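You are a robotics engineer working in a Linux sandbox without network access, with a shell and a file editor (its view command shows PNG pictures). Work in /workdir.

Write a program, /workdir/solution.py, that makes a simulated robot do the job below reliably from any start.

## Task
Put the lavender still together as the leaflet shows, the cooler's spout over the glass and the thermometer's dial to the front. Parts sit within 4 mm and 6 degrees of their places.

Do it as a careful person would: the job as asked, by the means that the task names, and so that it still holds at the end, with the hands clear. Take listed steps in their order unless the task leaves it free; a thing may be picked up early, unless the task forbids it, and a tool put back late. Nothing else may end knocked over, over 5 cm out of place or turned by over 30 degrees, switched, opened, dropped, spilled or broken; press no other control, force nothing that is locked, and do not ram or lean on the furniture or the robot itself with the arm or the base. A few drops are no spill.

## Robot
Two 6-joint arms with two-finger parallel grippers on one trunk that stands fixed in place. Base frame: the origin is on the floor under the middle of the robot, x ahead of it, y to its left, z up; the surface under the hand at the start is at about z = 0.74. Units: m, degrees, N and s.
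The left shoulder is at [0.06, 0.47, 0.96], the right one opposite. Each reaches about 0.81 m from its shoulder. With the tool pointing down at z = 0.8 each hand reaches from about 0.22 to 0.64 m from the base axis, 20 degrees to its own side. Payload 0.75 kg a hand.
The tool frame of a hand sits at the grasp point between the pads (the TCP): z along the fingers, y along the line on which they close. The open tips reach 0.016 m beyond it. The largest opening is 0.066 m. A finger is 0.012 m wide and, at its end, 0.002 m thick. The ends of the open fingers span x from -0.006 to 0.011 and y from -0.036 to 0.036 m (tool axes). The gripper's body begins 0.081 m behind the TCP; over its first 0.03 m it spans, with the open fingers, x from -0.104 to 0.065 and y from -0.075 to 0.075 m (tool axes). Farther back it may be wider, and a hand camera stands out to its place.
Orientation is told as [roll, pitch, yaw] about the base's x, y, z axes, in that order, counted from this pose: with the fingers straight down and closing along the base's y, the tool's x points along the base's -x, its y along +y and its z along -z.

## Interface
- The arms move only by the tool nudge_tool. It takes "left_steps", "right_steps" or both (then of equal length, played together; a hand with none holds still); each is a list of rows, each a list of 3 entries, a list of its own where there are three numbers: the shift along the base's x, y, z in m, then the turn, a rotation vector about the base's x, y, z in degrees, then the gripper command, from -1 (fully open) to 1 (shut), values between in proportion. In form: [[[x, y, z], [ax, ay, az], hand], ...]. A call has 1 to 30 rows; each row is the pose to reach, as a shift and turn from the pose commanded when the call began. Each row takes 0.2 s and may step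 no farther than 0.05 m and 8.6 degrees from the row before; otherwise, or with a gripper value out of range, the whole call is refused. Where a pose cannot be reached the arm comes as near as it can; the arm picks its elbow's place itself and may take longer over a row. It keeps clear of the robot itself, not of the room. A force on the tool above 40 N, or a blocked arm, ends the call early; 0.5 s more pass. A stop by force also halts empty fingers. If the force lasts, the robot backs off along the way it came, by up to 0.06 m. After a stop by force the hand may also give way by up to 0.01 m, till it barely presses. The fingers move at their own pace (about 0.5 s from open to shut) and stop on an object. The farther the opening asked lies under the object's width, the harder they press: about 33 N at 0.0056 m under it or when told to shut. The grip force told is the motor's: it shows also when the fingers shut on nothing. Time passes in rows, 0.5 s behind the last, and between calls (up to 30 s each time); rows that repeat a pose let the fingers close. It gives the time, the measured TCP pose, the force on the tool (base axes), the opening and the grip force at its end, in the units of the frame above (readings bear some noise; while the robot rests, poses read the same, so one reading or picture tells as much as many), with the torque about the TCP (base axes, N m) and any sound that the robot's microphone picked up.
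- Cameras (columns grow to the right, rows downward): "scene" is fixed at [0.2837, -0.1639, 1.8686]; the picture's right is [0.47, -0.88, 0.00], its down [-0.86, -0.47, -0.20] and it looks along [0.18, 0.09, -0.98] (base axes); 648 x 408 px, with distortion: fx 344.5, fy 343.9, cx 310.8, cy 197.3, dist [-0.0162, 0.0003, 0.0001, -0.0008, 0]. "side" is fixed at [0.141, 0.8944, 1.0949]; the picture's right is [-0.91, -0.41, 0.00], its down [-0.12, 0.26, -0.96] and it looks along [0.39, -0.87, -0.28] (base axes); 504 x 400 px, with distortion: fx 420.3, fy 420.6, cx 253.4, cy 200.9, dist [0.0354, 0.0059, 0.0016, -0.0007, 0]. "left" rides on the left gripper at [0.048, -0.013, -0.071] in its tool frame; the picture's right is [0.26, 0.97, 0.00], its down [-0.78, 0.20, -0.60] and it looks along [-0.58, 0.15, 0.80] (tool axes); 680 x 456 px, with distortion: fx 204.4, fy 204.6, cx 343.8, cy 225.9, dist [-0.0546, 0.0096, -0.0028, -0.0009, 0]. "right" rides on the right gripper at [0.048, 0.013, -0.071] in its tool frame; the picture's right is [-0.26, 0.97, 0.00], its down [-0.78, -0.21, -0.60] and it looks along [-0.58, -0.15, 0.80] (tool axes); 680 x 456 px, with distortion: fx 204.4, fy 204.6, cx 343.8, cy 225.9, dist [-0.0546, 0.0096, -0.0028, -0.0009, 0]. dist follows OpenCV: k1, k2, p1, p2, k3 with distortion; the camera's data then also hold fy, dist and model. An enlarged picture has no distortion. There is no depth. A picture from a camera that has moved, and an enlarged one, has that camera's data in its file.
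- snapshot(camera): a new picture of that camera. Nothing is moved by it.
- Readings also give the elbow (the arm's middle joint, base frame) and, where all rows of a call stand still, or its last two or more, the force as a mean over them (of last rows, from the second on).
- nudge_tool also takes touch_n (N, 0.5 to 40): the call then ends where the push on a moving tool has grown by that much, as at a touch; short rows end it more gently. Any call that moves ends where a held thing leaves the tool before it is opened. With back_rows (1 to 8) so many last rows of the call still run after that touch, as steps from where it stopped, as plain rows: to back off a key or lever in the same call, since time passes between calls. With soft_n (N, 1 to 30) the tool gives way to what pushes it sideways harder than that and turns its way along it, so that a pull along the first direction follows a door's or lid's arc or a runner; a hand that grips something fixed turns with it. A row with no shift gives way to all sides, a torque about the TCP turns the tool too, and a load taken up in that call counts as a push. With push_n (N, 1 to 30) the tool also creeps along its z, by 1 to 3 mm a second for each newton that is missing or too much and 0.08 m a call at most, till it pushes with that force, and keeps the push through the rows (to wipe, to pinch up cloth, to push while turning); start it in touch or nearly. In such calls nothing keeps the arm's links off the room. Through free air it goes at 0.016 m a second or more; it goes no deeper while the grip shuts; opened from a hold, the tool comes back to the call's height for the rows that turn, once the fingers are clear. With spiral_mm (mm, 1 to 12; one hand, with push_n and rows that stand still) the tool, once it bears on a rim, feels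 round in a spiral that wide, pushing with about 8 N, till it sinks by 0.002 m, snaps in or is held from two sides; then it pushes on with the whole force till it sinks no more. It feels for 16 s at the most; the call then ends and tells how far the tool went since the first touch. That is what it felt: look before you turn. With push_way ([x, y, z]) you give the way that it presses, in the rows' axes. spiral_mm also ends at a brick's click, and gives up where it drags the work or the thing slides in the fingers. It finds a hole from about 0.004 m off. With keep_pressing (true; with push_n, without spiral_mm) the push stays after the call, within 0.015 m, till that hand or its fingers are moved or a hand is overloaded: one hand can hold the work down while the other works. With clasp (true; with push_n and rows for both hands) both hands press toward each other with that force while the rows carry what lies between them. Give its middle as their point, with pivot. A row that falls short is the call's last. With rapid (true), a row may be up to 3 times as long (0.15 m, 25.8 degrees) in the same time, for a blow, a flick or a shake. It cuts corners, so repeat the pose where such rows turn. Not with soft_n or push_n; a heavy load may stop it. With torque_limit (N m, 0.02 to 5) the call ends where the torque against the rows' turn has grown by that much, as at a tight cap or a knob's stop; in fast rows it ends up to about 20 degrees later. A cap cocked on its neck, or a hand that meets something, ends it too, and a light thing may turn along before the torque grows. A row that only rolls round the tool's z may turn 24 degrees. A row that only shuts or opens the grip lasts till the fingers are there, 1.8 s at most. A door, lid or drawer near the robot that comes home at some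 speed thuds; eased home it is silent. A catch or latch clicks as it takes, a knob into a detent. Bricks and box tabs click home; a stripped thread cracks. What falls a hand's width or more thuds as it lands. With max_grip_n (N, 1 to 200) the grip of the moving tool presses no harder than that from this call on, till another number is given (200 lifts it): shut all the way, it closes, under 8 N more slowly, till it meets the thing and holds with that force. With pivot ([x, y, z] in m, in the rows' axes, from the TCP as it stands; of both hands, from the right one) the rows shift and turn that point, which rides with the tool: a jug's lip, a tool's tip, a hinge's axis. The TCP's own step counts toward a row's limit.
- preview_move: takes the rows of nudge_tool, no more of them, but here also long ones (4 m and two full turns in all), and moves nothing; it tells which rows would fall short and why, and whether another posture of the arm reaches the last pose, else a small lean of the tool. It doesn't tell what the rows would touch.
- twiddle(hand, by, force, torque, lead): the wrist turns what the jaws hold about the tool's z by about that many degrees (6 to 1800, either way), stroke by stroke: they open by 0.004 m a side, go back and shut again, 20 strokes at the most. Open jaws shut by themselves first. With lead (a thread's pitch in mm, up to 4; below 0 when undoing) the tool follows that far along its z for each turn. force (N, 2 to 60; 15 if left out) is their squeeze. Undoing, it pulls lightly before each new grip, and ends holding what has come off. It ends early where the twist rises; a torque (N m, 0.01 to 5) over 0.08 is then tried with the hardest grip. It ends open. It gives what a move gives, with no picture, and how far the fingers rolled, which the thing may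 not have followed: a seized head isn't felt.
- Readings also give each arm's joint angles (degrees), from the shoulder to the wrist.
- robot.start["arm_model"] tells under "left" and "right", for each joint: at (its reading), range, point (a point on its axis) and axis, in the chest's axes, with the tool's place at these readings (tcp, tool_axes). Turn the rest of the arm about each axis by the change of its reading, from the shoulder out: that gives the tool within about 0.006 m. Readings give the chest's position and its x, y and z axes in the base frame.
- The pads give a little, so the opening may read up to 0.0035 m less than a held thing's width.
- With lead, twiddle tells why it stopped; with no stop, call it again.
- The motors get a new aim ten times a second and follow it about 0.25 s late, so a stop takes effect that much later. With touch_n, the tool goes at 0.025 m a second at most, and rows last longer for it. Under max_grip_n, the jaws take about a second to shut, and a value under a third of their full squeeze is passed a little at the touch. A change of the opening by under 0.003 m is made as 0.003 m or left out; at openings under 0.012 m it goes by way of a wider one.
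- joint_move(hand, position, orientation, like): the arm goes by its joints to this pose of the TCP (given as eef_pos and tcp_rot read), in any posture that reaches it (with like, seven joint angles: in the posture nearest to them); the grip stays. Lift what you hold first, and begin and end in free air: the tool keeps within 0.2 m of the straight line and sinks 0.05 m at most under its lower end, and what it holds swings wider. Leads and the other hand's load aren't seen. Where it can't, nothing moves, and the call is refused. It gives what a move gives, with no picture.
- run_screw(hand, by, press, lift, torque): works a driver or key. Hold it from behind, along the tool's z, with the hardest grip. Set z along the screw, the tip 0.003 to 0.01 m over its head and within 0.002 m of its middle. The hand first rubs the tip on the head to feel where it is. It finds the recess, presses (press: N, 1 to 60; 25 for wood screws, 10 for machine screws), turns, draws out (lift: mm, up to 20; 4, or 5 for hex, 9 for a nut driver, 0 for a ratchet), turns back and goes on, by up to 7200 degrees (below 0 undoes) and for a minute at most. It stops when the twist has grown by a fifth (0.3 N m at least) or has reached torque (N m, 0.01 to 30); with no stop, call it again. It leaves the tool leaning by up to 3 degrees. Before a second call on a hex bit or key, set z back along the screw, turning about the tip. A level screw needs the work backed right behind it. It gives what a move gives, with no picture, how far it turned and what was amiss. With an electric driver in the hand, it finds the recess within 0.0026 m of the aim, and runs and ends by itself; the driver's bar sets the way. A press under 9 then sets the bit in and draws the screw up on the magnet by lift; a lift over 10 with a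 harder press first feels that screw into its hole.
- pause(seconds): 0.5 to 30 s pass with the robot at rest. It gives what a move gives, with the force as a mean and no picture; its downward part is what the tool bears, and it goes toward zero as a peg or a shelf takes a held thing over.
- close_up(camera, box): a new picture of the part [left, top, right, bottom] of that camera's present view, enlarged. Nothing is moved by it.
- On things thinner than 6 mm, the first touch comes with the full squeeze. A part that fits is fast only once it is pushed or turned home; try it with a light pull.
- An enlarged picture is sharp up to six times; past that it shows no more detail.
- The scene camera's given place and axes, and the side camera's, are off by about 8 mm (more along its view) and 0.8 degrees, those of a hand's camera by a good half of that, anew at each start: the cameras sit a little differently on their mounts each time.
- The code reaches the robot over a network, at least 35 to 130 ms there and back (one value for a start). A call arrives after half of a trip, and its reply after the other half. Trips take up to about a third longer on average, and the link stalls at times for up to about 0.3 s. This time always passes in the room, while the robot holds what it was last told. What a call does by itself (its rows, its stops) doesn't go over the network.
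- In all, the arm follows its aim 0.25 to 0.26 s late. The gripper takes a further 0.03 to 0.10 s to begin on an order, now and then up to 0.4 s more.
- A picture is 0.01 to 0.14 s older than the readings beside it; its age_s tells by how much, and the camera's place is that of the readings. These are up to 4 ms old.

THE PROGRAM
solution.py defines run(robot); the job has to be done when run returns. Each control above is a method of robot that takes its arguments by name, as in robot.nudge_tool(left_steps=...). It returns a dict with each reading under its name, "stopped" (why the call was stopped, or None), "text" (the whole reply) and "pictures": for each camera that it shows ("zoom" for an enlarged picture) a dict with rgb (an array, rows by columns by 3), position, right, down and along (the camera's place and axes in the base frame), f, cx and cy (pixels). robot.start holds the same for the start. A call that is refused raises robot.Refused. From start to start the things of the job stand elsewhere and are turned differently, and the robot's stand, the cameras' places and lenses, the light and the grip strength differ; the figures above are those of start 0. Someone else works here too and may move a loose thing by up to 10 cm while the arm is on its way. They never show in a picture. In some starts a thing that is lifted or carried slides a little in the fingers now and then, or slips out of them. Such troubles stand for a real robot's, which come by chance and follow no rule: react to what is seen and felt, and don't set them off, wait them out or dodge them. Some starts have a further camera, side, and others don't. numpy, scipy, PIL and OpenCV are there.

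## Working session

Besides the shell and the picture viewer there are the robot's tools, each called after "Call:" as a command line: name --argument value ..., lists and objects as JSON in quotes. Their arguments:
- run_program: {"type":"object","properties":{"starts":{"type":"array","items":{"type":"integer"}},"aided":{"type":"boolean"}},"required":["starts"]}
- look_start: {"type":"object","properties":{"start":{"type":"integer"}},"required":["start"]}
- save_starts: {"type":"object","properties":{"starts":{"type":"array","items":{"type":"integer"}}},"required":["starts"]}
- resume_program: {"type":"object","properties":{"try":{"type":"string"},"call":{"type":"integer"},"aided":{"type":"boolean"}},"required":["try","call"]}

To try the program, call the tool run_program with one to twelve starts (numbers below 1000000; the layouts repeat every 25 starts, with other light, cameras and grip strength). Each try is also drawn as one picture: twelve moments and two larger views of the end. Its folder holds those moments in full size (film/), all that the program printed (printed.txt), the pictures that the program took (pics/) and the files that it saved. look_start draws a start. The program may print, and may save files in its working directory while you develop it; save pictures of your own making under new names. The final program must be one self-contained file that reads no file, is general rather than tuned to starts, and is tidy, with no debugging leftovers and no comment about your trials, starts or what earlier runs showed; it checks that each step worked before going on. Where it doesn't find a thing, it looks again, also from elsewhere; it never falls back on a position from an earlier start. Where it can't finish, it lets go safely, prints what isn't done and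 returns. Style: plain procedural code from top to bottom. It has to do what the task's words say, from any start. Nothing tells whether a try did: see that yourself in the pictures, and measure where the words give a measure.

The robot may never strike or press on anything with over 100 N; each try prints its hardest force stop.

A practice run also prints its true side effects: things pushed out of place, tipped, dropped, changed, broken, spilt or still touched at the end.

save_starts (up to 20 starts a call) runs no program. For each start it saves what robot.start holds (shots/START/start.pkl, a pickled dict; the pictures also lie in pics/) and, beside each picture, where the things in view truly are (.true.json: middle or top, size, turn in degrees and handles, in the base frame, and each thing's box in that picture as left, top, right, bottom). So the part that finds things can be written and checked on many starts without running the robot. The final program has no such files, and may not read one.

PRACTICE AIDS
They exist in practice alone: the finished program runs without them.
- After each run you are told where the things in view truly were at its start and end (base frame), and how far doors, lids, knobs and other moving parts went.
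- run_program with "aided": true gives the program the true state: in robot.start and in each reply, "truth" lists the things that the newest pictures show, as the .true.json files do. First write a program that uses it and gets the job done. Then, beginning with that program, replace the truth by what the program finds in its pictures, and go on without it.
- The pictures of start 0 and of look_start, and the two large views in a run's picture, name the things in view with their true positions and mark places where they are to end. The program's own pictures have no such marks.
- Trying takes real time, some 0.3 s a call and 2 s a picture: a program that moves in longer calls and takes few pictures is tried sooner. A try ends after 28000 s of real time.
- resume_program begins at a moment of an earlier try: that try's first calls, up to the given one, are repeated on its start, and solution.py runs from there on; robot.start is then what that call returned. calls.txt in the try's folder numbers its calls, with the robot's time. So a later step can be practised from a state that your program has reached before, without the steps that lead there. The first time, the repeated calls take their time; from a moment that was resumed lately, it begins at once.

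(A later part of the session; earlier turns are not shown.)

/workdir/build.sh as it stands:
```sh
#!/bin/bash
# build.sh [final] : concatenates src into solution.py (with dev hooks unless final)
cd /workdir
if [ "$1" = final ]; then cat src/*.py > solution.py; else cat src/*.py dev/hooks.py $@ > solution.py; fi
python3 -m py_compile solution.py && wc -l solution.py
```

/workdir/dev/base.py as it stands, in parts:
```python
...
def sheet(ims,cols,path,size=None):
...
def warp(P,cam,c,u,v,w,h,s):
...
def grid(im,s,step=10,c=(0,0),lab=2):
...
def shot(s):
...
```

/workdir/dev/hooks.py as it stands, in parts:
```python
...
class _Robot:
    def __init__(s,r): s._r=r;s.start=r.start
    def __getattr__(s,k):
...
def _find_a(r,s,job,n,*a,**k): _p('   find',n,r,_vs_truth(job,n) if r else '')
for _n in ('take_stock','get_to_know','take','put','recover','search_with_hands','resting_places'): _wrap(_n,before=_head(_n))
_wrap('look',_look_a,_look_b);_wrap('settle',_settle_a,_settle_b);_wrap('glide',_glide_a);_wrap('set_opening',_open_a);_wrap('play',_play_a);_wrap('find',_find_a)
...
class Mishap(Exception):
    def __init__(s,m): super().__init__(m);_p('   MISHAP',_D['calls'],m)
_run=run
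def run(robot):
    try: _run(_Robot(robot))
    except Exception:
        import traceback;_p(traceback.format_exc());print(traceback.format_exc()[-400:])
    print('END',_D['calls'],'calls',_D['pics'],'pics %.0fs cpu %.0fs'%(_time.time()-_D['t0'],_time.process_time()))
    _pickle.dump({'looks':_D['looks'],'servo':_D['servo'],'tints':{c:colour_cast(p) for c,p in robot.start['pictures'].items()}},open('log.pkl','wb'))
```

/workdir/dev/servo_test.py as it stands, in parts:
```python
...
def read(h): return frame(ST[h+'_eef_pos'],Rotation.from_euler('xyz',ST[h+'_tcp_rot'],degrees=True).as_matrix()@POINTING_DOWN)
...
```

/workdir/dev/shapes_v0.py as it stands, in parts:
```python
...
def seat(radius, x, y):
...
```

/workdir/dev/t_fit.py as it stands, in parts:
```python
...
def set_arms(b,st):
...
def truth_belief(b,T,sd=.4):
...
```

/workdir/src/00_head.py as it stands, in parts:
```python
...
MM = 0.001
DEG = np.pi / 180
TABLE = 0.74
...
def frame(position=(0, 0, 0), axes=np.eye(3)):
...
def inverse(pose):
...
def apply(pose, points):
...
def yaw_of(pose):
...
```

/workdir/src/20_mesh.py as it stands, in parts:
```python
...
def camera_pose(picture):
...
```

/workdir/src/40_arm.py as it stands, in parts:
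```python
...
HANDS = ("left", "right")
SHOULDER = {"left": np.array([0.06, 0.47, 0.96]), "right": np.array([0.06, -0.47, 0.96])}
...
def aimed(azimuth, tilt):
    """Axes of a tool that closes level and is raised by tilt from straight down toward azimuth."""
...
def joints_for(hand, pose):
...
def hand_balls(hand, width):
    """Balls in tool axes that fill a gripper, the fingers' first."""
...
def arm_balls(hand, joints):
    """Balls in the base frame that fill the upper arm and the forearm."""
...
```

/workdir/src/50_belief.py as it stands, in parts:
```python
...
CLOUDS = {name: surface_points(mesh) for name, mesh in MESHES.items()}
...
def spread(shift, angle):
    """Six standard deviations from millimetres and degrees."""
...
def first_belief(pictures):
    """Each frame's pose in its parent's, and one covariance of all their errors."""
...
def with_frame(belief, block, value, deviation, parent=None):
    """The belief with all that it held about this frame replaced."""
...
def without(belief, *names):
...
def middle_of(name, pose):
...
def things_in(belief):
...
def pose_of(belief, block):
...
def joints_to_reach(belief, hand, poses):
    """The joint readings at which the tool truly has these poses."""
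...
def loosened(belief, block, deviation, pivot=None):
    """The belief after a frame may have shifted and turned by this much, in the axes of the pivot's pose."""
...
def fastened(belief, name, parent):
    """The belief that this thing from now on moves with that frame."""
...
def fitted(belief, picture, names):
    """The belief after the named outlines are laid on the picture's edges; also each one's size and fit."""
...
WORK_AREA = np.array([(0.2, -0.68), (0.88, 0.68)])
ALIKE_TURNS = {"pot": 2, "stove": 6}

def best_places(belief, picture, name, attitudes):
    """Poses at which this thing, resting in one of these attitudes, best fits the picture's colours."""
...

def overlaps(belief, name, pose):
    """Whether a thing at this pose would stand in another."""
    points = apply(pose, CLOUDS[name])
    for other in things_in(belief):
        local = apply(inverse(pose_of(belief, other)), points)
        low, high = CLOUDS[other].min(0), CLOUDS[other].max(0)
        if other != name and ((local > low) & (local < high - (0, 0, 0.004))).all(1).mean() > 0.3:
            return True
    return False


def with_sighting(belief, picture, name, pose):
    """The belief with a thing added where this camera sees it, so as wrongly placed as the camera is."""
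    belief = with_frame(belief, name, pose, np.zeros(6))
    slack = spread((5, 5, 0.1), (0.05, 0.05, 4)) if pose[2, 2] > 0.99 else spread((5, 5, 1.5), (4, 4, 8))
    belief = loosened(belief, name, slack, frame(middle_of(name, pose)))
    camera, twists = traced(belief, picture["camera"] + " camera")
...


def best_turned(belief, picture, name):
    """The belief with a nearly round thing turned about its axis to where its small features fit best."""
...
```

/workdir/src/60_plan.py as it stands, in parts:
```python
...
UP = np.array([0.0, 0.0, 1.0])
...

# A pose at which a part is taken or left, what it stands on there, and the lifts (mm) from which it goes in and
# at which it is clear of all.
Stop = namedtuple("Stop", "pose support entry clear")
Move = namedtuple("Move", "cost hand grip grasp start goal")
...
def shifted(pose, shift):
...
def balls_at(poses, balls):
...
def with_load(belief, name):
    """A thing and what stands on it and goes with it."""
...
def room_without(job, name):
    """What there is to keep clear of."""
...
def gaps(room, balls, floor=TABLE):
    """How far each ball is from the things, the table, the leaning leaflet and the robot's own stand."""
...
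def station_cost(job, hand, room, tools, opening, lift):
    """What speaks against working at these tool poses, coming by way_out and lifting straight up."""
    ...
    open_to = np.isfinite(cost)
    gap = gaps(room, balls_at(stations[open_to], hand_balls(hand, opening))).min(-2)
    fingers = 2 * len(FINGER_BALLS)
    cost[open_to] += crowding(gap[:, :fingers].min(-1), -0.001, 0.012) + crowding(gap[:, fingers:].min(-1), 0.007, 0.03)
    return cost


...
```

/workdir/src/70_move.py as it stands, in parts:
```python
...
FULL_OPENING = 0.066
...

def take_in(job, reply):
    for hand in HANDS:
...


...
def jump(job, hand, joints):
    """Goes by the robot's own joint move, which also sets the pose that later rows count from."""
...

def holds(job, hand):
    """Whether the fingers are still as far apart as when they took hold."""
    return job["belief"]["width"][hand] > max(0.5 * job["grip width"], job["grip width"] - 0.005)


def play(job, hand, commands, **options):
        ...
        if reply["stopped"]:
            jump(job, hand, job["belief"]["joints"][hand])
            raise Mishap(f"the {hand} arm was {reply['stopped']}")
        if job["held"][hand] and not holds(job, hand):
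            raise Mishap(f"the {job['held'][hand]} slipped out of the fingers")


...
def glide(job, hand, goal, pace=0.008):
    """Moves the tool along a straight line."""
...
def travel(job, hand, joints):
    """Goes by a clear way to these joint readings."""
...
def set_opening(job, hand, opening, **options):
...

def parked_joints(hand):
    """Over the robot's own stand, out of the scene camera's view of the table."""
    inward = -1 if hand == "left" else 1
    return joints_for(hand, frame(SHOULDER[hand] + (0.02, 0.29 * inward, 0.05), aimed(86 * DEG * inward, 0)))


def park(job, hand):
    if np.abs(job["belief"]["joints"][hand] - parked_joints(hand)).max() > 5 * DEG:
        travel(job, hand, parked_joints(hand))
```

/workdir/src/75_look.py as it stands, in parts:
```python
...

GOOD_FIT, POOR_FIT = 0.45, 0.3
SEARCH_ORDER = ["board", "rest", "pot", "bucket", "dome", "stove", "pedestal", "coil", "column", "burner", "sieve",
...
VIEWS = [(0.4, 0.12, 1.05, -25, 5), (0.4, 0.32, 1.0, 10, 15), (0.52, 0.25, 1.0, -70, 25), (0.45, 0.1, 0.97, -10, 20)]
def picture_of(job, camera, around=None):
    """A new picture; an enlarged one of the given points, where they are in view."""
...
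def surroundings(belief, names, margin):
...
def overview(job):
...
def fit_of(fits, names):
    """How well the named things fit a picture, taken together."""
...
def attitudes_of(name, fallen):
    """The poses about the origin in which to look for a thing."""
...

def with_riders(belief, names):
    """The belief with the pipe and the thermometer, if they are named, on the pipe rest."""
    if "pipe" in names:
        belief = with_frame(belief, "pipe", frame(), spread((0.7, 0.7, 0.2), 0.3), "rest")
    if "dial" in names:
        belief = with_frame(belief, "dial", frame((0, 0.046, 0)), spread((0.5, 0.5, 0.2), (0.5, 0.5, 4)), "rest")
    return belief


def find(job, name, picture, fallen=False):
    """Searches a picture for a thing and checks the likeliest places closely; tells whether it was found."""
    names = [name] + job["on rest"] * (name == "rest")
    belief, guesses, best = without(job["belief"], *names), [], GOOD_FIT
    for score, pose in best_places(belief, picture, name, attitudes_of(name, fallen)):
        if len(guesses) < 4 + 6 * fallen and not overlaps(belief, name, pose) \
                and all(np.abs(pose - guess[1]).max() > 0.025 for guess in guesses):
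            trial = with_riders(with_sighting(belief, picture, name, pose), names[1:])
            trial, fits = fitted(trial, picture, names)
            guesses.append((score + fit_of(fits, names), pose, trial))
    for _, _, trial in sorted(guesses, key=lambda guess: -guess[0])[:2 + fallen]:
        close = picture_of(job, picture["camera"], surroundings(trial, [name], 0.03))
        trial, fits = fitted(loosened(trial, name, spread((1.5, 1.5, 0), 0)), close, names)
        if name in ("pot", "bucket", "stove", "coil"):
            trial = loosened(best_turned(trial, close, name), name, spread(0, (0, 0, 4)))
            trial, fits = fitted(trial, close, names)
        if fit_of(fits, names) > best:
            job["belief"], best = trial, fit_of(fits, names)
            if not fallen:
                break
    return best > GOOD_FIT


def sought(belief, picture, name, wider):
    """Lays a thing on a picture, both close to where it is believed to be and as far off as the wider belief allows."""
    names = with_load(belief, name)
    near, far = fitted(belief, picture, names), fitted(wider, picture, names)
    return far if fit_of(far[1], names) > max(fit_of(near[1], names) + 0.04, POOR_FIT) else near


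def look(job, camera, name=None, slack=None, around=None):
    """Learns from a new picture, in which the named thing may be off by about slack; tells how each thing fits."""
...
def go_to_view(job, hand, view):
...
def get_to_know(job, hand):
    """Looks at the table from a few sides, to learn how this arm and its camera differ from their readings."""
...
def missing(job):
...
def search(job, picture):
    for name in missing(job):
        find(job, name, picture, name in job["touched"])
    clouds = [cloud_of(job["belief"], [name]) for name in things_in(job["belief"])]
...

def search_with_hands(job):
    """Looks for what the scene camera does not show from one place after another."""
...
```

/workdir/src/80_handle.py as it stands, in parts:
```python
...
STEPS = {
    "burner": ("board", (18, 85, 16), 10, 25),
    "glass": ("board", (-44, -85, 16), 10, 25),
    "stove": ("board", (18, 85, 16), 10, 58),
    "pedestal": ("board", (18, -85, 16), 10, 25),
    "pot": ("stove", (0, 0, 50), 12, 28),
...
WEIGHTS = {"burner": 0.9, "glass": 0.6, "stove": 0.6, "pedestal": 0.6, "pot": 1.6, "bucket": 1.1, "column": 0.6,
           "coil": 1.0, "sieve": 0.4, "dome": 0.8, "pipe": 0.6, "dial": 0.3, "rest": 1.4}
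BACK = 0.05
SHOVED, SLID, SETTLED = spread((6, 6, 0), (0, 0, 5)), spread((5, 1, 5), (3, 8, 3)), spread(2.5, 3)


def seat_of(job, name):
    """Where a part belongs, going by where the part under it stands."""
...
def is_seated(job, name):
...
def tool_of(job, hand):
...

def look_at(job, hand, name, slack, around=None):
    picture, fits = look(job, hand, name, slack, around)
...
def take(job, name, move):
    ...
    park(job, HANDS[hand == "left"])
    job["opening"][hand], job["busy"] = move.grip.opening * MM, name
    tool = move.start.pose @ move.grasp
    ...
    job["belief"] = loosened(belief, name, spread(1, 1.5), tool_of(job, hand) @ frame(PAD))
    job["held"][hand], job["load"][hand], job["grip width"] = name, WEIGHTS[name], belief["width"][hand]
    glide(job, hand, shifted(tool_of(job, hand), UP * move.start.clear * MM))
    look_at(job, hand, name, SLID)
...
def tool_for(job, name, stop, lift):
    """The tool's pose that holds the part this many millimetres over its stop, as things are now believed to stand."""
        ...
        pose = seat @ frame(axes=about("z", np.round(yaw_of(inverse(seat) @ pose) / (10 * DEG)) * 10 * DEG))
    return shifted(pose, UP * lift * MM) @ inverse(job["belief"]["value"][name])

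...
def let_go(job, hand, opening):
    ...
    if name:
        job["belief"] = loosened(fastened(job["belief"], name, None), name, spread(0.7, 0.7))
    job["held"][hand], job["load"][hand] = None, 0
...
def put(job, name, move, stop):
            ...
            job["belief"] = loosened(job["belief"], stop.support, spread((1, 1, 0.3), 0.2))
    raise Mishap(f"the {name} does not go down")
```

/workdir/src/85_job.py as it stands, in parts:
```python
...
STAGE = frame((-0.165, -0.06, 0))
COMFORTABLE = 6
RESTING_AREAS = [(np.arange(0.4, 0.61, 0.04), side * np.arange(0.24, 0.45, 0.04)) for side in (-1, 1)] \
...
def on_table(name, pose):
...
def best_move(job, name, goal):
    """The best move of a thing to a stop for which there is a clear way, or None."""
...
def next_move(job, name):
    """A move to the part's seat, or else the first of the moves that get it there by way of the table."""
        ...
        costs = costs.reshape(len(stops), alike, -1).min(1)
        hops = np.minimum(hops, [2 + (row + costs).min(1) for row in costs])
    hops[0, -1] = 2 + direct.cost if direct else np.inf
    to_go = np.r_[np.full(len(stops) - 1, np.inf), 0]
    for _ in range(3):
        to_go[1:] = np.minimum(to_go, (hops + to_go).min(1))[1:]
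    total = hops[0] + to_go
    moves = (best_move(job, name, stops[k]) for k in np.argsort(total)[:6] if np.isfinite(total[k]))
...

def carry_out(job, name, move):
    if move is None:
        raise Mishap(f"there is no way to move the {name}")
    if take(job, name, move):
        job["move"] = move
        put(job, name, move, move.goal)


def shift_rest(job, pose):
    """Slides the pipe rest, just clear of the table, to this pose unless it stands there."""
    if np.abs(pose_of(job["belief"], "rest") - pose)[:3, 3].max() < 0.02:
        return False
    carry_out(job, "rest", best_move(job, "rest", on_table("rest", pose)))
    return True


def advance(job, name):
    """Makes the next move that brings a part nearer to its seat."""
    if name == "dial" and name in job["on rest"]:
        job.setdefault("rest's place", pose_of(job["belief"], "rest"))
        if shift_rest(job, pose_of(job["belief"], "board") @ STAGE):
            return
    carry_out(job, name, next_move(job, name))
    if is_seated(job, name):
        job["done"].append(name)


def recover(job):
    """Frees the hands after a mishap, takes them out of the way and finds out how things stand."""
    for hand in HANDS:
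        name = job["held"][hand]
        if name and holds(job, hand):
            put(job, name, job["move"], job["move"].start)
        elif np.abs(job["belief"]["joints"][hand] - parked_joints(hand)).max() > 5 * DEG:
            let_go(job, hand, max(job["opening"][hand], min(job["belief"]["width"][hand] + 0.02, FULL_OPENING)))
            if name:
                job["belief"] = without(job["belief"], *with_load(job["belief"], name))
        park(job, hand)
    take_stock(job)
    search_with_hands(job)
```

```bash
cd /workdir && python3 - <<'EOF'
def sub(path,a,b,n=1):
    s=open(path).read();assert a in s,(path,a);open(path,'w').write(s.replace(a,b,n))
def block(path,start,end,new):
    s=open(path).read();a=s.index(start);b=s.index(end,a+1) if end else len(s);open(path,'w').write(s[:a]+new+s[b:])

# ---- moving
P='src/70_move.py'
sub(P,'''def holds(job, hand):
    """Whether the fingers are still as far apart as when they took hold."""
    return job["belief"]["width"][hand] > max(0.5 * job["grip width"], job["grip width"] - 0.005)
''','''def forget(job, name):
    """Gives up the place of a thing, so that it will be searched for."""
    job["belief"] = without(job["belief"], *with_load(job["belief"], name))
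    job["on rest"] = [other for other in job["on rest"] if other != name]


def check_hold(job, hand, stopped):
    """Makes sure that what the hand took is still between its fingers."""
    name, width = job["held"][hand], job["belief"]["width"][hand]
    if name and ("left the tool" in stopped or width < max(0.4 * job["grip width"], job["grip width"] - 0.005)):
        job["held"][hand], job["load"][hand] = None, 0
        forget(job, name)
        raise Mishap(f"the {name} slipped out of the fingers")
''')
sub(P,'''            jump(job, hand, job["belief"]["joints"][hand])
            raise Mishap(f"the {hand} arm was {reply['stopped']}")
        if job["held"][hand] and not holds(job, hand):
            raise Mishap(f"the {job['held'][hand]} slipped out of the fingers")
''','''            jump(job, hand, job["belief"]["joints"][hand])
        check_hold(job, hand, reply["stopped"] or "")
        if reply["stopped"]:
            raise Mishap(f"the {hand} arm was {reply['stopped']}")
''')
block(P,'def parked_joints',None,'''def parked_joints(hand):
    """Over the robot's own stand, out of the scene camera's view of the table, with an eye on the board."""
    inward = -1 if hand == "left" else 1
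    return joints_for(hand, frame(SHOULDER[hand] + (0.11, 0.26 * inward, 0.1), aimed(35 * DEG * inward, 48 * DEG)))


def is_parked(job, hand):
    return np.abs(job["belief"]["joints"][hand] - parked_joints(hand)).max() < 5 * DEG


def park(job, hand):
    if not is_parked(job, hand):
        travel(job, hand, parked_joints(hand))
        if job["opening"][hand] < FULL_OPENING:
            set_opening(job, hand, FULL_OPENING)
''')

# ---- belief
P='src/50_belief.py'
sub(P,'''    slack = spread((5, 5, 0.1), (0.05, 0.05, 4)) if pose[2, 2] > 0.99 else spread((5, 5, 1.5), (4, 4, 8))
''','''    level = pose[2, 2] > 0.999 and pose[2, 3] < TABLE + 0.001
    slack = spread((5, 5, 0.1), (0.05, 0.05, 4)) if level else spread((5, 5, 2), (4, 4, 8))
''')
sub(P,'''def overlaps(belief, name, pose):''','''def on_ground(belief, picture, name, pose):
    """The pose of a thing that was taken to be on the table, raised along the line of sight if it is over the board."""
    if "board" not in belief["value"] or name == "rest":
        return pose
    ray = pose_of(belief, picture["camera"] + " camera")[:3, 3] - pose[:3, 3]
    corner = CLOUDS["board"].max(0)
    raised = frame(ray / ray[2] * BOARD_HEIGHT) @ pose
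    return raised if (np.abs(middle_of(name, inverse(pose_of(belief, "board")) @ raised)) < corner)[:2].all() else pose


def overlaps(belief, name, pose):''')
sub(P,'''ALIKE_TURNS =''','''BOARD_HEIGHT = 0.016
ALIKE_TURNS =''')
sub(P,'''        if other != name and ((local > low)''','''        if other not in (name, "board") and ((local > low)''')

# ---- looking
P='src/75_look.py'
block(P,'def with_riders','def sought','''def with_riders(belief, names):
    """The belief with the named parts at their places on the pipe rest."""
    for name in names:
        belief = with_frame(belief, name, ON_REST[name], spread((0.6, 0.6, 0.2), (0.4, 0.4, 4 if name == "dial" else 0.3)), "rest")
    return belief


def sockets_of(job, name):
    """The poses off the table in which a part that was let go may have come to rest."""
    sockets = [seat_of(job, name).pose] if name in STEPS and STEPS[name][0] in job["done"] + ["board"] else []
    if name in ON_REST and "rest" in job["belief"]["value"]:
        sockets.append(pose_of(job["belief"], "rest") @ ON_REST[name])
    return sockets


def find(job, name, picture):
    """Searches a picture for a thing and checks the likeliest places closely; tells whether it was found."""
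    names, fallen = [name] + job["on rest"] * (name == "rest"), name in job["touched"]
    belief, poses = without(job["belief"], *names), sockets_of(job, name) if fallen else []
    for _, pose in best_places(belief, picture, name, attitudes_of(name, fallen)):
        pose = on_ground(belief, picture, name, pose)
        alike = [other for other in poses if (other[2, 2] > 0.99) == (pose[2, 2] > 0.99)]
        if len(alike) < (4 if pose[2, 2] > 0.99 else 8) and not overlaps(belief, name, pose) \\
                and all(np.abs(pose - other).max() > 0.025 for other in alike):
            poses.append(pose)
    guesses, best = [], GOOD_FIT
    for pose in poses:
        trial, fits = fitted(with_riders(with_sighting(belief, picture, name, pose), names[1:]), picture, names)
        guesses.append((fit_of(fits, names) - UNLIKELY * (pose[2, 2] < 0.99), trial))
    for _, trial in sorted(guesses, key=lambda guess: -guess[0])[:2 + 2 * fallen]:
        close = picture_of(job, picture["camera"], surroundings(trial, [name], 0.03))
        trial, fits = fitted(loosened(trial, name, spread((1.5, 1.5, 0), 0)), close, names)
        upright = pose_of(trial, name)[2, 2] > 0.9
        if name in ("pot", "bucket", "stove", "coil") or name == "dial" and upright:
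            trial = loosened(best_turned(trial, close, name), name, spread(0, (0, 0, 4)))
            trial, fits = fitted(trial, close, names)
        if fit_of(fits, names) - UNLIKELY * (not upright) > best:
            job["belief"], best = trial, fit_of(fits, names) - UNLIKELY * (not upright)
    return best > GOOD_FIT


''')
sub(P,'GOOD_FIT, POOR_FIT = 0.45, 0.3','GOOD_FIT, POOR_FIT, UNLIKELY = 0.45, 0.3, 0.05\nON_REST = {"pipe": frame(), "dial": frame((0, 0.046, 0))}')
sub(P,'find(job, name, picture, name in job["touched"])','find(job, name, picture)')
block(P,'def search_with_hands',None,'''def go_to_see(job, point):
    """Brings the camera that gets there best near to a point; tells which one that is."""
    axes = aimed(np.arange(-90, 91, 30) * DEG, 10 * DEG)
    backs = np.array([0.17, 0.24, 0.31])[:, None]
    tools = frame(point - backs[..., None] * (axes @ (-0.4, 0, 0.92)), axes)
    costs = np.array([station_cost(job, hand, room_without(job, None), tools, FULL_OPENING, 0) + 15 * backs
                      for hand in HANDS])
    side, *choice = np.unravel_index(costs.argmin(), costs.shape)
    travel(job, HANDS[side], joints_to_reach(job["belief"], HANDS[side], tools[tuple(choice)]))
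    return HANDS[side]


def search_with_hands(job):
    """Looks for what the scene camera does not show from one place after another."""
    for hand in HANDS:
        for x, y, _, azimuth, tilt in VIEWS:
            if missing(job):
                go_to_view(job, hand, (x - 0.07, y, 1.14, azimuth, tilt + 10))
                search(job, look(job, hand)[0])
        park(job, hand)
    if missing(job):
        raise Mishap("could not find the " + " and the ".join(missing(job)))


def take_stock(job):
    """Checks from above that the loose things are where they were, and looks for those that are not."""
    picture = overview(job)
    for name in things_in(job["belief"]):
        if name != "board" and name not in job["done"] + job["on rest"]:
            names = with_load(job["belief"], name)
            fits = fitted(loosened(job["belief"], name, spread((1.5, 1.5, 0), 0)), picture, names)[1]
            if fit_of(fits, names) < POOR_FIT + 0.05 and sum(count for count, _ in fits.values()) > 15:
                forget(job, name)
    lost = missing(job)
    if not lost:
        return
    for hand in HANDS:
        park(job, hand)
    search(job, overview(job))
    for name in lost:
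        if name in job["touched"] and name not in missing(job):
            hand = go_to_see(job, middle_of(name, pose_of(job["belief"], name)))
            find(job, name, look(job, hand)[0])
            park(job, hand)
    search_with_hands(job)
''')

# ---- handling
P='src/60_plan.py'
sub(P,'''# A pose at which a part is taken or left, what it stands on there, and the lifts (mm) from which it goes in and
# at which it is clear of all.
Stop = namedtuple("Stop", "pose support entry clear")''','''# A pose at which a part is taken or left, what it stands on there, the lifts (mm) from which it goes in and at
# which it is clear of all, and how far beside it to aim (mm).
Stop = namedtuple("Stop", "pose support entry clear aside", defaults=[(0, 0)])''')
P='src/80_handle.py'
sub(P,'BACK = 0.05\n','BACK = 0.05\nASIDES = [(0, 0), (0, 0), (1.5, 0), (-0.75, 1.3), (-0.75, -1.3)]\n')
block(P,'def look_at','def take','''def look_at(job, hand, name, slack):
    """Finds a part again with the hand's camera; the other hand's camera helps with the slender ones."""
    for wider in (1, 2.5):
        picture, fits = look(job, hand, name, wider * slack)
        if fit_of(fits, with_load(job["belief"], name)) > POOR_FIT + 0.05:
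            break
    else:
        if not job["held"][hand]:
            forget(job, name)
        raise Mishap(f"the {name} is not where it should be")
    if name in ("sieve", "dial") and np.linalg.norm((pose_of(job["belief"], name) - seat_of(job, name).pose)[:2, 3]) < 0.03:
        look(job, HANDS[hand == "left"], name, slack / 3, surroundings(job["belief"], [name, STEPS[name][0]], 0.01))
    return picture


''')
sub(P,'job["opening"][hand], job["busy"] = move.grip.opening * MM, name','job["opening"][hand] = move.grip.opening * MM')
sub(P,'''    job["held"][hand], job["load"][hand], job["grip width"] = name, WEIGHTS[name], belief["width"][hand]
''','''    job["held"][hand], job["load"][hand] = name, WEIGHTS[name]
    job["move"], job["grip width"] = move, belief["width"][hand]
''')
sub(P,'return shifted(pose, UP * lift * MM) @','return shifted(pose, np.r_[stop.aside, lift] * MM) @')
sub(P,'loosened(fastened(job["belief"], name, None), name, spread(0.7, 0.7))','loosened(fastened(job["belief"], name, None), name, spread(0.7, (0.7, 0.7, 3)))')
sub(P,'''    for _ in range(3):
        for _ in range(2):
''','''    for aside in ASIDES:
        stop = stop._replace(aside=aside)
        for _ in range(2):
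''')
sub(P,'''    raise Mishap(f"the {name} does not go down")''','''    glide(job, hand, tool_for(job, name, stop, stop.clear))
    raise Mishap(f"the {name} does not go down")


def set_down(job, hand):
    """Lowers the held part, wherever it is, till it stands on something, and lets go of it."""
    name, start = job["held"][hand], tool_of(job, hand)
    for depth in np.arange(0.008, start[2, 3] - TABLE, 0.008):
        glide(job, hand, shifted(start, -UP * depth))
        if tool_of(job, hand)[2, 3] > start[2, 3] - depth + 0.006:
            break
    let_go(job, hand, job["move"].grip.opening * MM)
    forget(job, name)''')

P='src/85_job.py'
sub(P,'COMFORTABLE = 6','COMFORTABLE = 3.5')
sub(P,'''    hops[0, -1] = 2 + direct.cost if direct else np.inf
''','''    hops[0, -1] = 2 + direct.cost if direct else np.inf
    hops[:, 1:-1] += [5 * (stop.pose[2, 2] < 0.9) for stop in stops[1:-1]]
''')
block(P,'def carry_out',None,'''def carry_out(job, name, move):
    if move is None:
        raise Mishap(f"there is no way to move the {name}")
    if take(job, name, move):
        put(job, name, move, move.goal)


def rest_is_at(job, pose):
    return np.abs(pose_of(job["belief"], "rest") - pose)[:3, 3].max() < 0.02


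def advance(job, name):
    """Makes the next move that brings a part nearer to its seat."""
    stage = pose_of(job["belief"], "board") @ STAGE
    if name == "dial" and name in job["on rest"] and not rest_is_at(job, stage):
        move = best_move(job, "rest", on_table("rest", stage))
        if move:
            job["rest's place"] = move.start.pose if "rest" not in job["touched"] else job["rest's place"]
            return carry_out(job, "rest", move)
    if not is_seated(job, name):
        carry_out(job, name, next_move(job, name))
    if is_seated(job, name):
        job["done"].append(name)


def free_hands(job):
    """After a mishap, puts back what a hand holds and takes both hands out of the way."""
    for hand in HANDS:
        if job["held"][hand]:
            try:
                put(job, job["held"][hand], job["move"], job["move"].start)
            except Mishap:
                if job["held"][hand]:
                    set_down(job, hand)
        elif not is_parked(job, hand):
            let_go(job, hand, max(job["opening"][hand], min(job["belief"]["width"][hand] + 0.02, FULL_OPENING)))
        park(job, hand)


def work_left(job):
    """The parts that are not yet seated, and the pipe rest while it is out of its place."""
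    astray = "rest" in job["touched"] and ("rest" in missing(job) or not rest_is_at(job, job["rest's place"]))
    return [name for name in STEPS if name not in job["done"]] + ["rest"] * astray


def work(job):
    """Goes on with the job from wherever it stands, till it is done or something goes wrong."""
    if not job["command"]:
        for hand in HANDS:
            jump(job, hand, parked_joints(hand))
        search(job, overview(job))
        for hand in HANDS[::-1]:
            get_to_know(job, hand)
    free_hands(job)
    take_stock(job)
    while work_left(job) and job["moves"] < MOST_MOVES:
        name = work_left(job)[0]
        job["moves"] += 1
        if name == "rest":
            carry_out(job, name, best_move(job, name, on_table(name, job["rest's place"])))
        else:
            advance(job, name)
        take_stock(job)
    free_hands(job)
''')
sub(P,'COMFORTABLE = 3.5','COMFORTABLE = 3.5\nMOST_MOVES, MOST_MISHAPS = 45, 12')
open('src/90_run.py','w').write('''

def run(robot):
    lenses = robot.start["pictures"]
    job = {"robot": robot, "lenses": lenses, "colours": {}, "belief": first_belief(lenses), "leaflet": 0.7,
           "command": {}, "trim": dict.fromkeys(HANDS, np.zeros(6)), "load": dict.fromkeys(HANDS, 0),
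           "opening": dict.fromkeys(HANDS, FULL_OPENING), "held": dict.fromkeys(HANDS),
           "on rest": list(ON_REST), "touched": set(), "done": [], "moves": 0}
    take_in(job, robot.start)
    for attempt in range(MOST_MISHAPS + 2):
        try:
            (work if attempt < MOST_MISHAPS else free_hands)(job)
            break
        except (Mishap, robot.Refused) as mishap:
            print("Mishap:", mishap)
    print("Not in place: " + ", ".join(work_left(job)) if work_left(job) else "The still is put together.")
''')
P='dev/hooks.py'
sub(P,"'put','recover','search_with_hands','resting_places'","'put','free_hands','set_down','search_with_hands','go_to_see','resting_places','forget'")
sub(P,"def __init__(s,r): s._r=r;s.start=r.start","def __init__(s,r): s._r=r;s.start=r.start;s.Refused=r.Refused")
EOF
cat > dev/t_plan.py <<'EOF'
exec(open('dev/t_fit.py').read().split("if __name__")[0])
B=frame([.5124,0,TABLE])
def f(job,h,a): return 'az%4d t%3d r%3d q%s'%(np.arctan2(a[1,2],a[0,2])/DEG,np.arccos(-a[2,2])/DEG,np.arcsin(a[2,1])/DEG,np.round(joints_to_reach(job['belief'],h,a)/DEG).astype(int))
def make_job(s):
    st,T=shot(s);b=set_arms(truth_belief(first_belief(st['pictures']),T),st);b=with_riders(b,['pipe','dial'])
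    far=max(apply(T[n],CLOUDS[n])[:,0].max() for n in T if T[n][1,3]>0)
    return {'belief':b,'leaflet':max(.7,far+.02),'held':{h:None for h in HANDS},'opening':{h:.04 for h in HANDS},'done':[],'on rest':['pipe','dial']},T
def show(job,s,n,m,quiet=False):
    if m is None: print(s,n,'NONE');return False
    if not quiet or m.cost>float(os.environ.get("C",3.3)) or not m.goal.support: print(s,'%-8s'%n,m.hand[0],'%.1f'%m.cost,f(job,m.hand,m.start.pose@m.grasp),'->',f(job,m.hand,m.goal.pose@m.grasp),m.goal.support or (m.goal.pose[:3,3]/MM).round(),'up %.1f yaw %.0f'%(m.goal.pose[2,2],yaw_of(m.goal.pose)/DEG),flush=True)
    job['belief']=with_frame(job['belief'],n,m.goal.pose,np.zeros(6));return True
if __name__=='__main__':
  for s in [int(a) for a in sys.argv[1:]]:
    job,T=make_job(s)
    for n in STEPS:
        if n=='dial': show(job,s,'rest',best_move(job,'rest',on_table('rest',B@STAGE)))
        for k in range(4):
            if is_seated(job,n) or not show(job,s,n,next_move(job,n),k==0): break
        job['done'].append(n)
    show(job,s,'rest',best_move(job,'rest',on_table('rest',T['rest'])))
EOF
(python3 dev/t_plan.py 0 3 7 > /tmp/a.txt & python3 dev/t_plan.py 18 22 13 > /tmp/b.txt; wait; cat /tmp/a.txt /tmp/b.txt)
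```

```text
0 sieve    r 3.6 az  88 t 59 r  0 q[ -26   42  103   54   78 -148] -> az  59 t 59 r  0 q[ 47  48  54  33  22 -38] column up 1.0 yaw -60
0 rest     r 1.1 az  11 t 25 r  0 q[17 53 53 -3 49  6] -> az  20 t 25 r  0 q[ 61  29  99 -28  36  62] [347. -60. 740.] up 1.0 yaw 0
0 rest     r 1.1 az  20 t 25 r  0 q[ 61  29  99 -28  36  62] -> az  11 t 25 r  0 q[17 53 53 -3 49  6] [ 680. -289.  740.] up 1.0 yaw -8
3 sieve    r 3.6 az  87 t 59 r  0 q[ -23   41  106   57   75 -148] -> az  59 t 59 r  0 q[ 47  48  54  33  22 -38] column up 1.0 yaw 0
3 pipe     r 3.9 az  40 t 80 r-79 q[  6  60  59 114  37 146] -> az  10 t 80 r-79 q[ 59  39  64 -89  48  11] dome up 1.0 yaw 0
3 rest     r 2.5 az  19 t 45 r  0 q[20 59 50 -1 26  1] -> az -10 t 45 r  0 q[ 71  37  93 -56  57 116] [347. -60. 740.] up 1.0 yaw 0
3 rest     r 2.5 az -10 t 45 r  0 q[ 71  37  93 -56  57 116] -> az  19 t 45 r  0 q[20 59 50 -1 26  1] [ 728. -222.  740.] up 1.0 yaw 30
7 burner   l 4.0 az  19 t 35 r  0 q[-13  57  64  33  34 124] -> az   0 t 35 r  0 q[-48  51  73  42  39 103] board up 1.0 yaw -20
7 sieve    r 0.7 az 143 t 35 r  0 q[ -1  29 113  21  69  23] -> az 130 t 35 r  0 q[48 43 85 43 56 72] [310. -20. 740.] up 1.0 yaw 20
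7 sieve    l 1.5 az-100 t 29 r  0 q[-56  40  88 -37  36  71] -> az -50 t 29 r  0 q[-37  33  66  -8  51  16] column up 1.0 yaw 70
7 rest     r 1.8 az  24 t 29 r  0 q[25 56 49  0 45  1] -> az  29 t 29 r  0 q[ 61  27 105 -35  26  60] [347. -60. 740.] up 1.0 yaw 0
7 rest     r 1.8 az  29 t 29 r  0 q[ 61  27 105 -35  26  60] -> az  24 t 29 r  0 q[25 56 49  0 45  1] [ 665. -182.  740.] up 1.0 yaw -5
18 sieve    r 3.6 az  89 t 59 r  0 q[  -9   42  104   66   70 -143] -> az  60 t 59 r  0 q[ 47  48  54  33  22 -38] column up 1.0 yaw -20
18 pipe     r 3.8 az  41 t 80 r-79 q[  6  59  61 115  38 144] -> az  10 t 80 r-79 q[ 59  39  64 -89  48  11] dome up 1.0 yaw 0
18 rest     r 2.3 az  20 t 45 r  0 q[21 57 54  0 25  0] -> az -10 t 45 r  0 q[ 71  37  93 -56  57 116] [347. -60. 740.] up 1.0 yaw 0
18 rest     r 2.3 az -10 t 45 r  0 q[ 71  37  93 -56  57 116] -> az  20 t 45 r  0 q[21 57 54  0 25  0] [ 719. -218.  740.] up 1.0 yaw 31
22 sieve    r 3.5 az  70 t 59 r  0 q[ -25   44   97   67   70 -139] -> az  60 t 59 r  0 q[ 47  48  54  33  22 -38] column up 1.0 yaw -20
22 pipe     r 4.5 az  29 t 80 r-79 q[ 12  61  57 136  24 130] -> az  10 t 80 r-79 q[ 59  39  64 -89  48  11] dome up 1.0 yaw 0
22 rest     r 6.0 az   8 t 59 r  0 q[ 26  66  43 -51  19  58] -> az -10 t 59 r  0 q[ 75  42  94 -71  66 130] [347. -60. 740.] up 1.0 yaw 0
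22 rest     r 6.0 az -10 t 59 r  0 q[ 75  42  94 -71  66 130] -> az   8 t 59 r  0 q[ 26  66  43 -51  19  58] [ 755. -188.  740.] up 1.0 yaw 19
13 burner   l 3.8 az  14 t 25 r  0 q[ -8  58  56  13  43 -30] -> az -30 t 25 r  0 q[-41  49  71   8  36 -16] board up 1.0 yaw -40
13 sieve    r 3.4 az  77 t 59 r  0 q[ -12   51   82   67   70 -129] -> az  59 t 59 r  0 q[ 47  48  54  33  22 -38] column up 1.0 yaw -50
13 rest     r 2.1 az  24 t 40 r  0 q[26 57 50 -1 33  2] -> az   9 t 40 r  0 q[ 67  30 103 -60  39 103] [347. -60. 740.] up 1.0 yaw 0
13 rest     r 2.1 az   9 t 40 r  0 q[ 67  30 103 -60  39 103] -> az  24 t 40 r  0 q[26 57 50 -1 33  2] [ 690. -167.  740.] up 1.0 yaw 15
```

```bash
cd /workdir && python3 - <<'EOF'
def sub(path,a,b,n=1):
    s=open(path).read();assert a in s,(path,a);open(path,'w').write(s.replace(a,b,n))
P='src/60_plan.py'
sub(P,'''    gap = gaps(room, balls_at(stations[open_to], hand_balls(hand, opening))).min(-2)
''','''    balls = balls_at(stations[open_to], hand_balls(hand, opening)), arm_balls(hand, joints[open_to])[..., 9:, :]
    gap = gaps(room, np.concatenate(balls, -2)).min(-2)
''')
P='src/85_job.py'
sub(P,'COMFORTABLE = 3.5','COMFORTABLE = 2.5')
sub(P,'[2 + (row + costs).min(1) for row in costs]','[0.8 + (row + costs).min(1) for row in costs]')
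sub(P,'hops[0, -1] = 2 + direct.cost','hops[0, -1] = 0.8 + direct.cost')
EOF
cat > /tmp/t.py <<'EOF'
exec(open('/workdir/dev/base.py').read())
ims=[]
for s in (0,7):
    st,T=shot(s);P=st['pictures']['scene']
    ims.append(grid(warp(P,camera_pose(P),(.55,0,TABLE),(0,-1,0),(1,0,0),680,456,.45),.45,100,(0,550),1))
sheet(ims,2,'/workdir/v/a.png')
EOF
python3 /tmp/t.py; (python3 dev/t_plan.py 0 3 7 > /tmp/a.txt & python3 dev/t_plan.py 18 22 13 > /tmp/b.txt; wait; cat /tmp/a.txt /tmp/b.txt | grep -v rest)
```

```text
0 sieve    r 0.7 az 148 t 25 r  0 q[-7 36 93 11 74 20] -> az 139 t 25 r  0 q[51 44 78 29 61 76] [310. -20. 740.] up 1.0 yaw -40
0 sieve    l 1.5 az-100 t 29 r  0 q[-56  40  88 -37  36  71] -> az -59 t 29 r  0 q[-35  35  64 -15  54  30] column up 1.0 yaw 0
3 sieve    r 0.7 az 147 t 25 r  0 q[-4 36 93 12 73 23] -> az 140 t 25 r  0 q[51 44 78 29 61 76] [310. -20. 740.] up 1.0 yaw 20
3 sieve    l 1.5 az-100 t 29 r  0 q[-56  40  88 -37  36  71] -> az -50 t 29 r  0 q[-37  33  66  -8  51  16] column up 1.0 yaw 70
3 pipe     r 3.9 az  40 t 80 r-79 q[  6  60  59 114  37 146] -> az  10 t 80 r-79 q[ 59  39  64 -89  48  11] dome up 1.0 yaw 0
7 burner   l 4.0 az  19 t 35 r  0 q[-13  57  64  33  34 124] -> az   0 t 35 r  0 q[-48  51  73  42  39 103] board up 1.0 yaw -20
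7 sieve    r 0.7 az 143 t 35 r  0 q[ -1  29 113  21  69  23] -> az 130 t 35 r  0 q[48 43 85 43 56 72] [310. -20. 740.] up 1.0 yaw 20
7 sieve    l 1.5 az-100 t 29 r  0 q[-56  40  88 -37  36  71] -> az -50 t 29 r  0 q[-37  33  66  -8  51  16] column up 1.0 yaw 70
18 sieve    r 0.8 az 139 t 25 r  0 q[ 6 40 86 19 73 38] -> az 140 t 25 r  0 q[51 44 78 29 61 76] [310. -20. 740.] up 1.0 yaw 10
18 sieve    l 1.5 az -99 t 29 r  0 q[-56  40  88 -37  36  71] -> az -49 t 29 r  0 q[-37  33  66  -8  51  16] column up 1.0 yaw 60
18 pipe     r 3.8 az  41 t 80 r-79 q[  6  59  61 115  38 144] -> az  10 t 80 r-79 q[ 59  39  64 -89  48  11] dome up 1.0 yaw 0
22 sieve    r 0.9 az  29 t 10 r  0 q[ -5  30 100   9  42 -41] -> az  39 t 10 r  0 q[62 39 85 -5 48 25] [310. -20. 740.] up 1.0 yaw 0
22 sieve    l 1.5 az-100 t 29 r  0 q[-56  40  88 -37  36  71] -> az -50 t 29 r  0 q[-37  33  66  -8  51  16] column up 1.0 yaw 50
22 pipe     r 4.5 az  29 t 80 r-79 q[ 12  61  57 136  24 130] -> az  10 t 80 r-79 q[ 59  39  64 -89  48  11] dome up 1.0 yaw 0
13 burner   l 3.8 az  14 t 25 r  0 q[ -8  58  56  13  43 -30] -> az -30 t 25 r  0 q[-41  49  71   8  36 -16] board up 1.0 yaw -40
13 sieve    r 0.8 az  26 t 14 r  0 q[  5  38  87   8  42 -28] -> az  40 t 14 r  0 q[63 36 90 -9 41 29] [310. -20. 740.] up 1.0 yaw -20
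13 sieve    l 1.5 az-100 t 29 r  0 q[-56  40  88 -37  36  71] -> az -50 t 29 r  0 q[-37  33  66  -8  51  16] column up 1.0 yaw 30
```

View /workdir/v/a.png

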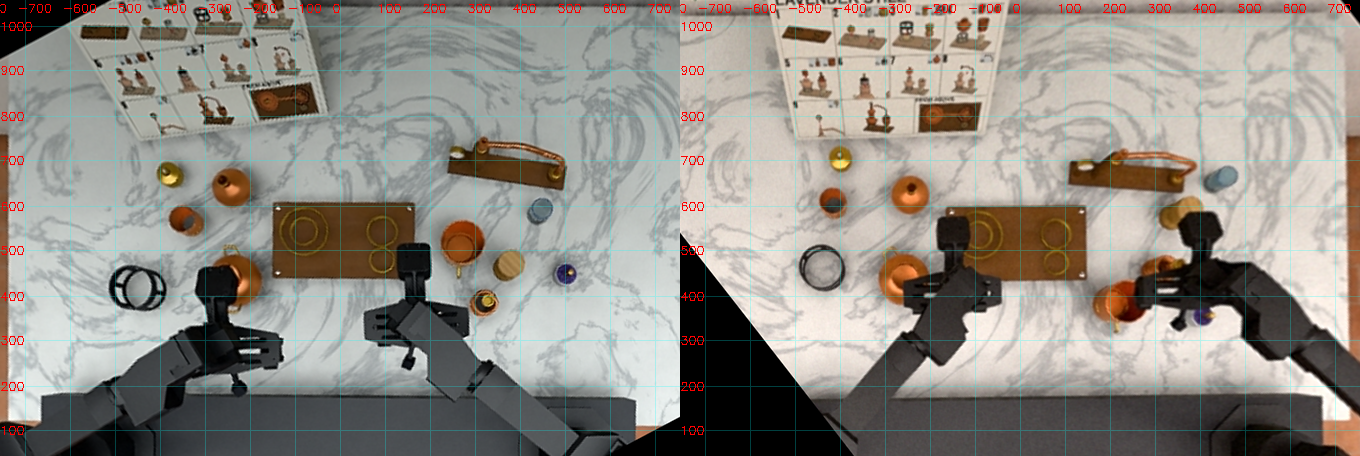

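```bash
cd /workdir && ./build.sh && python3 -m pyflakes solution.py 2>/dev/null | head
```

```text
1827 solution.py
```

Call:
run_program --starts '[1,3,8,22]' --aided true

```text
start 1: the program ran to its end; ended at 1379 s after 614 calls; force stops 0; side effects: none; picture: runs/017_start1/film.png
truly, at the start (base frame, m): spirit burner middle [0.675, 0.41, 0.761], turned -86.0 degrees; stove ring middle [0.437, 0.422, 0.769], turned -115.0 degrees; still pot middle [0.399, 0.226, 0.784], turned 3.0 degrees; still column middle [0.589, 0.417, 0.765], turned -90.0 degrees; lavender sieve middle [0.446, -0.442, 0.771], turned -67.0 degrees; onion dome middle [0.571, 0.262, 0.783], turned -54.0 degrees; catch glass middle [0.581, -0.367, 0.766], turned -112.0 degrees; cooler pedestal middle [0.46, -0.353, 0.777], turned -77.0 degrees; cooler bucket middle [0.534, -0.252, 0.782], turned -84.0 degrees; cooling coil middle [0.413, -0.245, 0.792], turned -123.0 degrees; swan neck pipe middle [0.722, -0.334, 0.821], turned -112.0 degrees; dial thermometer middle [0.771, -0.212, 0.788], turned -112.0 degrees
truly, at the end (base frame, m): spirit burner middle [0.531, 0.084, 0.777], turned -117.0 degrees; stove ring middle [0.53, 0.084, 0.785], turned -90.0 degrees; still pot middle [0.53, 0.084, 0.85], turned 90.0 degrees; still column middle [0.531, 0.084, 0.911], turned -89.0 degrees; lavender sieve middle [0.531, 0.083, 0.926], turned -36.0 degrees; onion dome middle [0.532, 0.084, 0.971], turned -36.0 degrees; catch glass middle [0.469, -0.084, 0.782], turned -102.0 degrees; cooler pedestal middle [0.531, -0.085, 0.793], turned -87.0 degrees; cooler bucket middle [0.52, -0.085, 0.867], turned -87.0 degrees; cooling coil middle [0.531, -0.085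, 0.887], turned 23.0 degrees; swan neck pipe middle [0.532, 0.0, 0.994], turned -90.0 degrees; dial thermometer middle [0.548, 0.256, 0.746], turned 109.0 degrees; pipe rest middle [0.349, -0.125, 0.79], turned -90.0 degrees
Mishap: the coil does not go down
Mishap: the dial is not where it should be
Mishap: there is no way to move the dial
Mishap: there is no way to move the dial
Mishap: there is no way to move the dial
Mishap: there is no way to move the dial
Mishap: there is no way to move the dial
Mishap: there is no way to move the dial
Mishap: there is no way to move the dial
Mishap: there is no way to move the dial
Mishap: there is no way to move the dial
Mishap: there is no way to move the dial
Not in place: dial, rest
END 614 calls 253 pics 2620s cpu 1101s

start 3: the program ran to its end; ended at 1067 s after 560 calls; force stops 0; side effects: none; picture: runs/017_start3/film.png
truly, at the start (base frame, m): spirit burner middle [0.649, 0.435, 0.761], turned -78.0 degrees; stove ring middle [0.431, 0.456, 0.769], turned -82.0 degrees; still pot middle [0.397, 0.249, 0.784], turned -15.0 degrees; still column middle [0.549, 0.39, 0.765], turned -102.0 degrees; lavender sieve middle [0.441, -0.456, 0.771], turned -63.0 degrees; onion dome middle [0.581, 0.262, 0.783], turned -99.0 degrees; catch glass middle [0.591, -0.434, 0.766], turned -83.0 degrees; cooler pedestal middle [0.606, -0.356, 0.777], turned -89.0 degrees; cooler bucket middle [0.528, -0.23, 0.782], turned -104.0 degrees; cooling coil middle [0.42, -0.362, 0.792], turned -96.0 degrees; swan neck pipe middle [0.771, -0.296, 0.821], turned -60.0 degrees; dial thermometer middle [0.706, -0.183, 0.788], turned -60.0 degrees; pipe rest middle [0.763, -0.281, 0.79], turned -60.0 degrees
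truly, at the end (base frame, m): spirit burner middle [0.531, 0.084, 0.777], turned -97.0 degrees; stove ring middle [0.531, 0.084, 0.785], turned -90.0 degrees; still pot middle [0.531, 0.084, 0.85], turned -91.0 degrees; still column middle [0.532, 0.083, 0.911], turned -92.0 degrees; lavender sieve middle [0.531, 0.082, 0.926], turned -16.0 degrees; onion dome middle [0.531, 0.083, 0.971], turned -81.0 degrees; catch glass middle [0.468, -0.084, 0.782], turned -73.0 degrees; cooler pedestal middle [0.53, -0.085, 0.793], turned -83.0 degrees; cooler bucket middle [0.52, -0.085, 0.867], turned -90.0 degrees; cooling coil middle [0.53, -0.086, 0.887], turned -22.0 degrees; swan neck pipe middle [0.531, -0.001, 0.994], turned -90.0 degrees; dial thermometer middle [0.531, 0.084, 1.057], turned -90.0 degrees
Mishap: the coil does not go down
The still is put together.
END 560 calls 227 pics 1556s cpu 229s

start 8: the program ran to its end; ended at 1117 s after 566 calls; force stops 0; side effects: none; picture: runs/017_start8/film.png
truly, at the start (base frame, m): spirit burner middle [0.662, 0.434, 0.761], turned -118.0 degrees; stove ring middle [0.428, 0.437, 0.769], turned -101.0 degrees; still pot middle [0.343, 0.259, 0.784], turned -11.0 degrees; still column middle [0.565, 0.337, 0.765], turned -123.0 degrees; lavender sieve middle [0.545, -0.478, 0.771], turned -57.0 degrees; onion dome middle [0.501, 0.232, 0.783], turned -102.0 degrees; catch glass middle [0.623, -0.391, 0.766], turned -121.0 degrees; cooler pedestal middle [0.561, -0.303, 0.777], turned -117.0 degrees; cooler bucket middle [0.419, -0.239, 0.782], turned -69.0 degrees; cooling coil middle [0.365, -0.375, 0.792], turned -116.0 degrees; swan neck pipe middle [0.745, -0.262, 0.821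], turned -85.0 degrees; dial thermometer middle [0.733, -0.131, 0.788], turned -85.0 degrees
truly, at the end (base frame, m): spirit burner middle [0.531, 0.085, 0.777], turned -139.0 degrees; stove ring middle [0.53, 0.084, 0.785], turned -90.0 degrees; still pot middle [0.531, 0.084, 0.85], turned -90.0 degrees; still column middle [0.532, 0.084, 0.911], turned -114.0 degrees; lavender sieve middle [0.533, 0.084, 0.926], turned 2.0 degrees; onion dome middle [0.533, 0.085, 0.971], turned -81.0 degrees; catch glass middle [0.468, -0.084, 0.782], turned -111.0 degrees; cooler pedestal middle [0.53, -0.085, 0.793], turned -117.0 degrees; cooler bucket middle [0.519, -0.085, 0.867], turned -90.0 degrees; cooling coil middle [0.532, -0.084, 0.887], turned -92.0 degrees; swan neck pipe middle [0.532, 0.001, 0.994], turned -91.0 degrees; dial thermometer middle [0.533, 0.086, 1.057], turned -88.0 degrees
Mishap: the coil slipped out of the fingers
Mishap: the coil is not where it should be
Mishap: the coil is not where it should be
The still is put together.
END 566 calls 246 pics 1629s cpu 306s

start 22: the program ran to its end; ended at 582 s after 334 calls; force stops 0; side effects: none; picture: runs/017_start22/film.png
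truly, at the start (base frame, m): spirit burner middle [0.66, 0.389, 0.761], turned -92.0 degrees; stove ring middle [0.441, 0.415, 0.769], turned -85.0 degrees; still pot middle [0.375, 0.261, 0.784], turned 20.0 degrees; still column middle [0.534, 0.285, 0.765], turned -73.0 degrees; lavender sieve middle [0.518, -0.49, 0.771], turned -100.0 degrees; onion dome middle [0.65, 0.275, 0.783], turned -117.0 degrees; catch glass middle [0.543, -0.373, 0.766], turned -122.0 degrees; cooler pedestal middle [0.412, -0.324, 0.777], turned -86.0 degrees; cooler bucket middle [0.578, -0.241, 0.782], turned -72.0 degrees; cooling coil middle [0.325, -0.372, 0.792], turned -66.0 degrees; swan neck pipe middle [0.783, -0.268, 0.821], turned -71.0 degrees; dial thermometer middle [0.74, -0.144, 0.788], turned -71.0 degrees; pipe rest middle [0.778, -0.251, 0.79], turned -71.0 degrees
truly, at the end (base frame, m): spirit burner middle [0.531, 0.085, 0.777], turned -114.0 degrees; stove ring middle [0.53, 0.085, 0.785], turned -90.0 degrees; still pot middle [0.53, 0.086, 0.85], turned 90.0 degrees; still column middle [0.531, 0.085, 0.911], turned -63.0 degrees; lavender sieve middle [0.369, -0.045, 0.764], turned -112.0 degrees; onion dome middle [0.65, 0.275, 0.783], turned -117.0 degrees; catch glass middle [0.469, -0.084, 0.782], turned -112.0 degrees; cooler pedestal middle [0.53, -0.084, 0.793], turned -106.0 degrees; cooler bucket middle [0.518, -0.084, 0.867], turned -90.0 degrees; cooling coil middle [0.53, -0.084, 0.887], turned -109.0 degrees; swan neck pipe middle [0.783, -0.268, 0.821], turned -71.0 degrees; dial thermometer middle [0.74, -0.144, 0.788], turned -71.0 degrees
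Mishap: the sieve slipped out of the fingers
Mishap: row 1 steps farther than a row can; nothing moved
Mishap: row 1 steps farther than a row can; nothing moved
Mishap: row 1 steps farther than a row can; nothing moved
Mishap: row 1 steps farther than a row can; nothing moved
Mishap: row 1 steps farther than a row can; nothing moved
Mishap: row 1 steps farther than a row can; nothing moved
Mishap: row 1 steps farther than a row can; nothing moved
Mishap: row 1 steps farther than a row can; nothing moved
Mishap: row 1 steps farther than a row can; nothing moved
Mishap: row 1 steps farther than a row can; nothing moved
Mishap: row 1 steps farther than a row can; nothing moved
Mishap: row 1 steps farther than a row can; nothing moved
Mishap: row 1 steps farther than a row can; nothing moved
Not in place: sieve, dome, pipe, dial
END 321 calls 130 pics 755s cpu 77s
```

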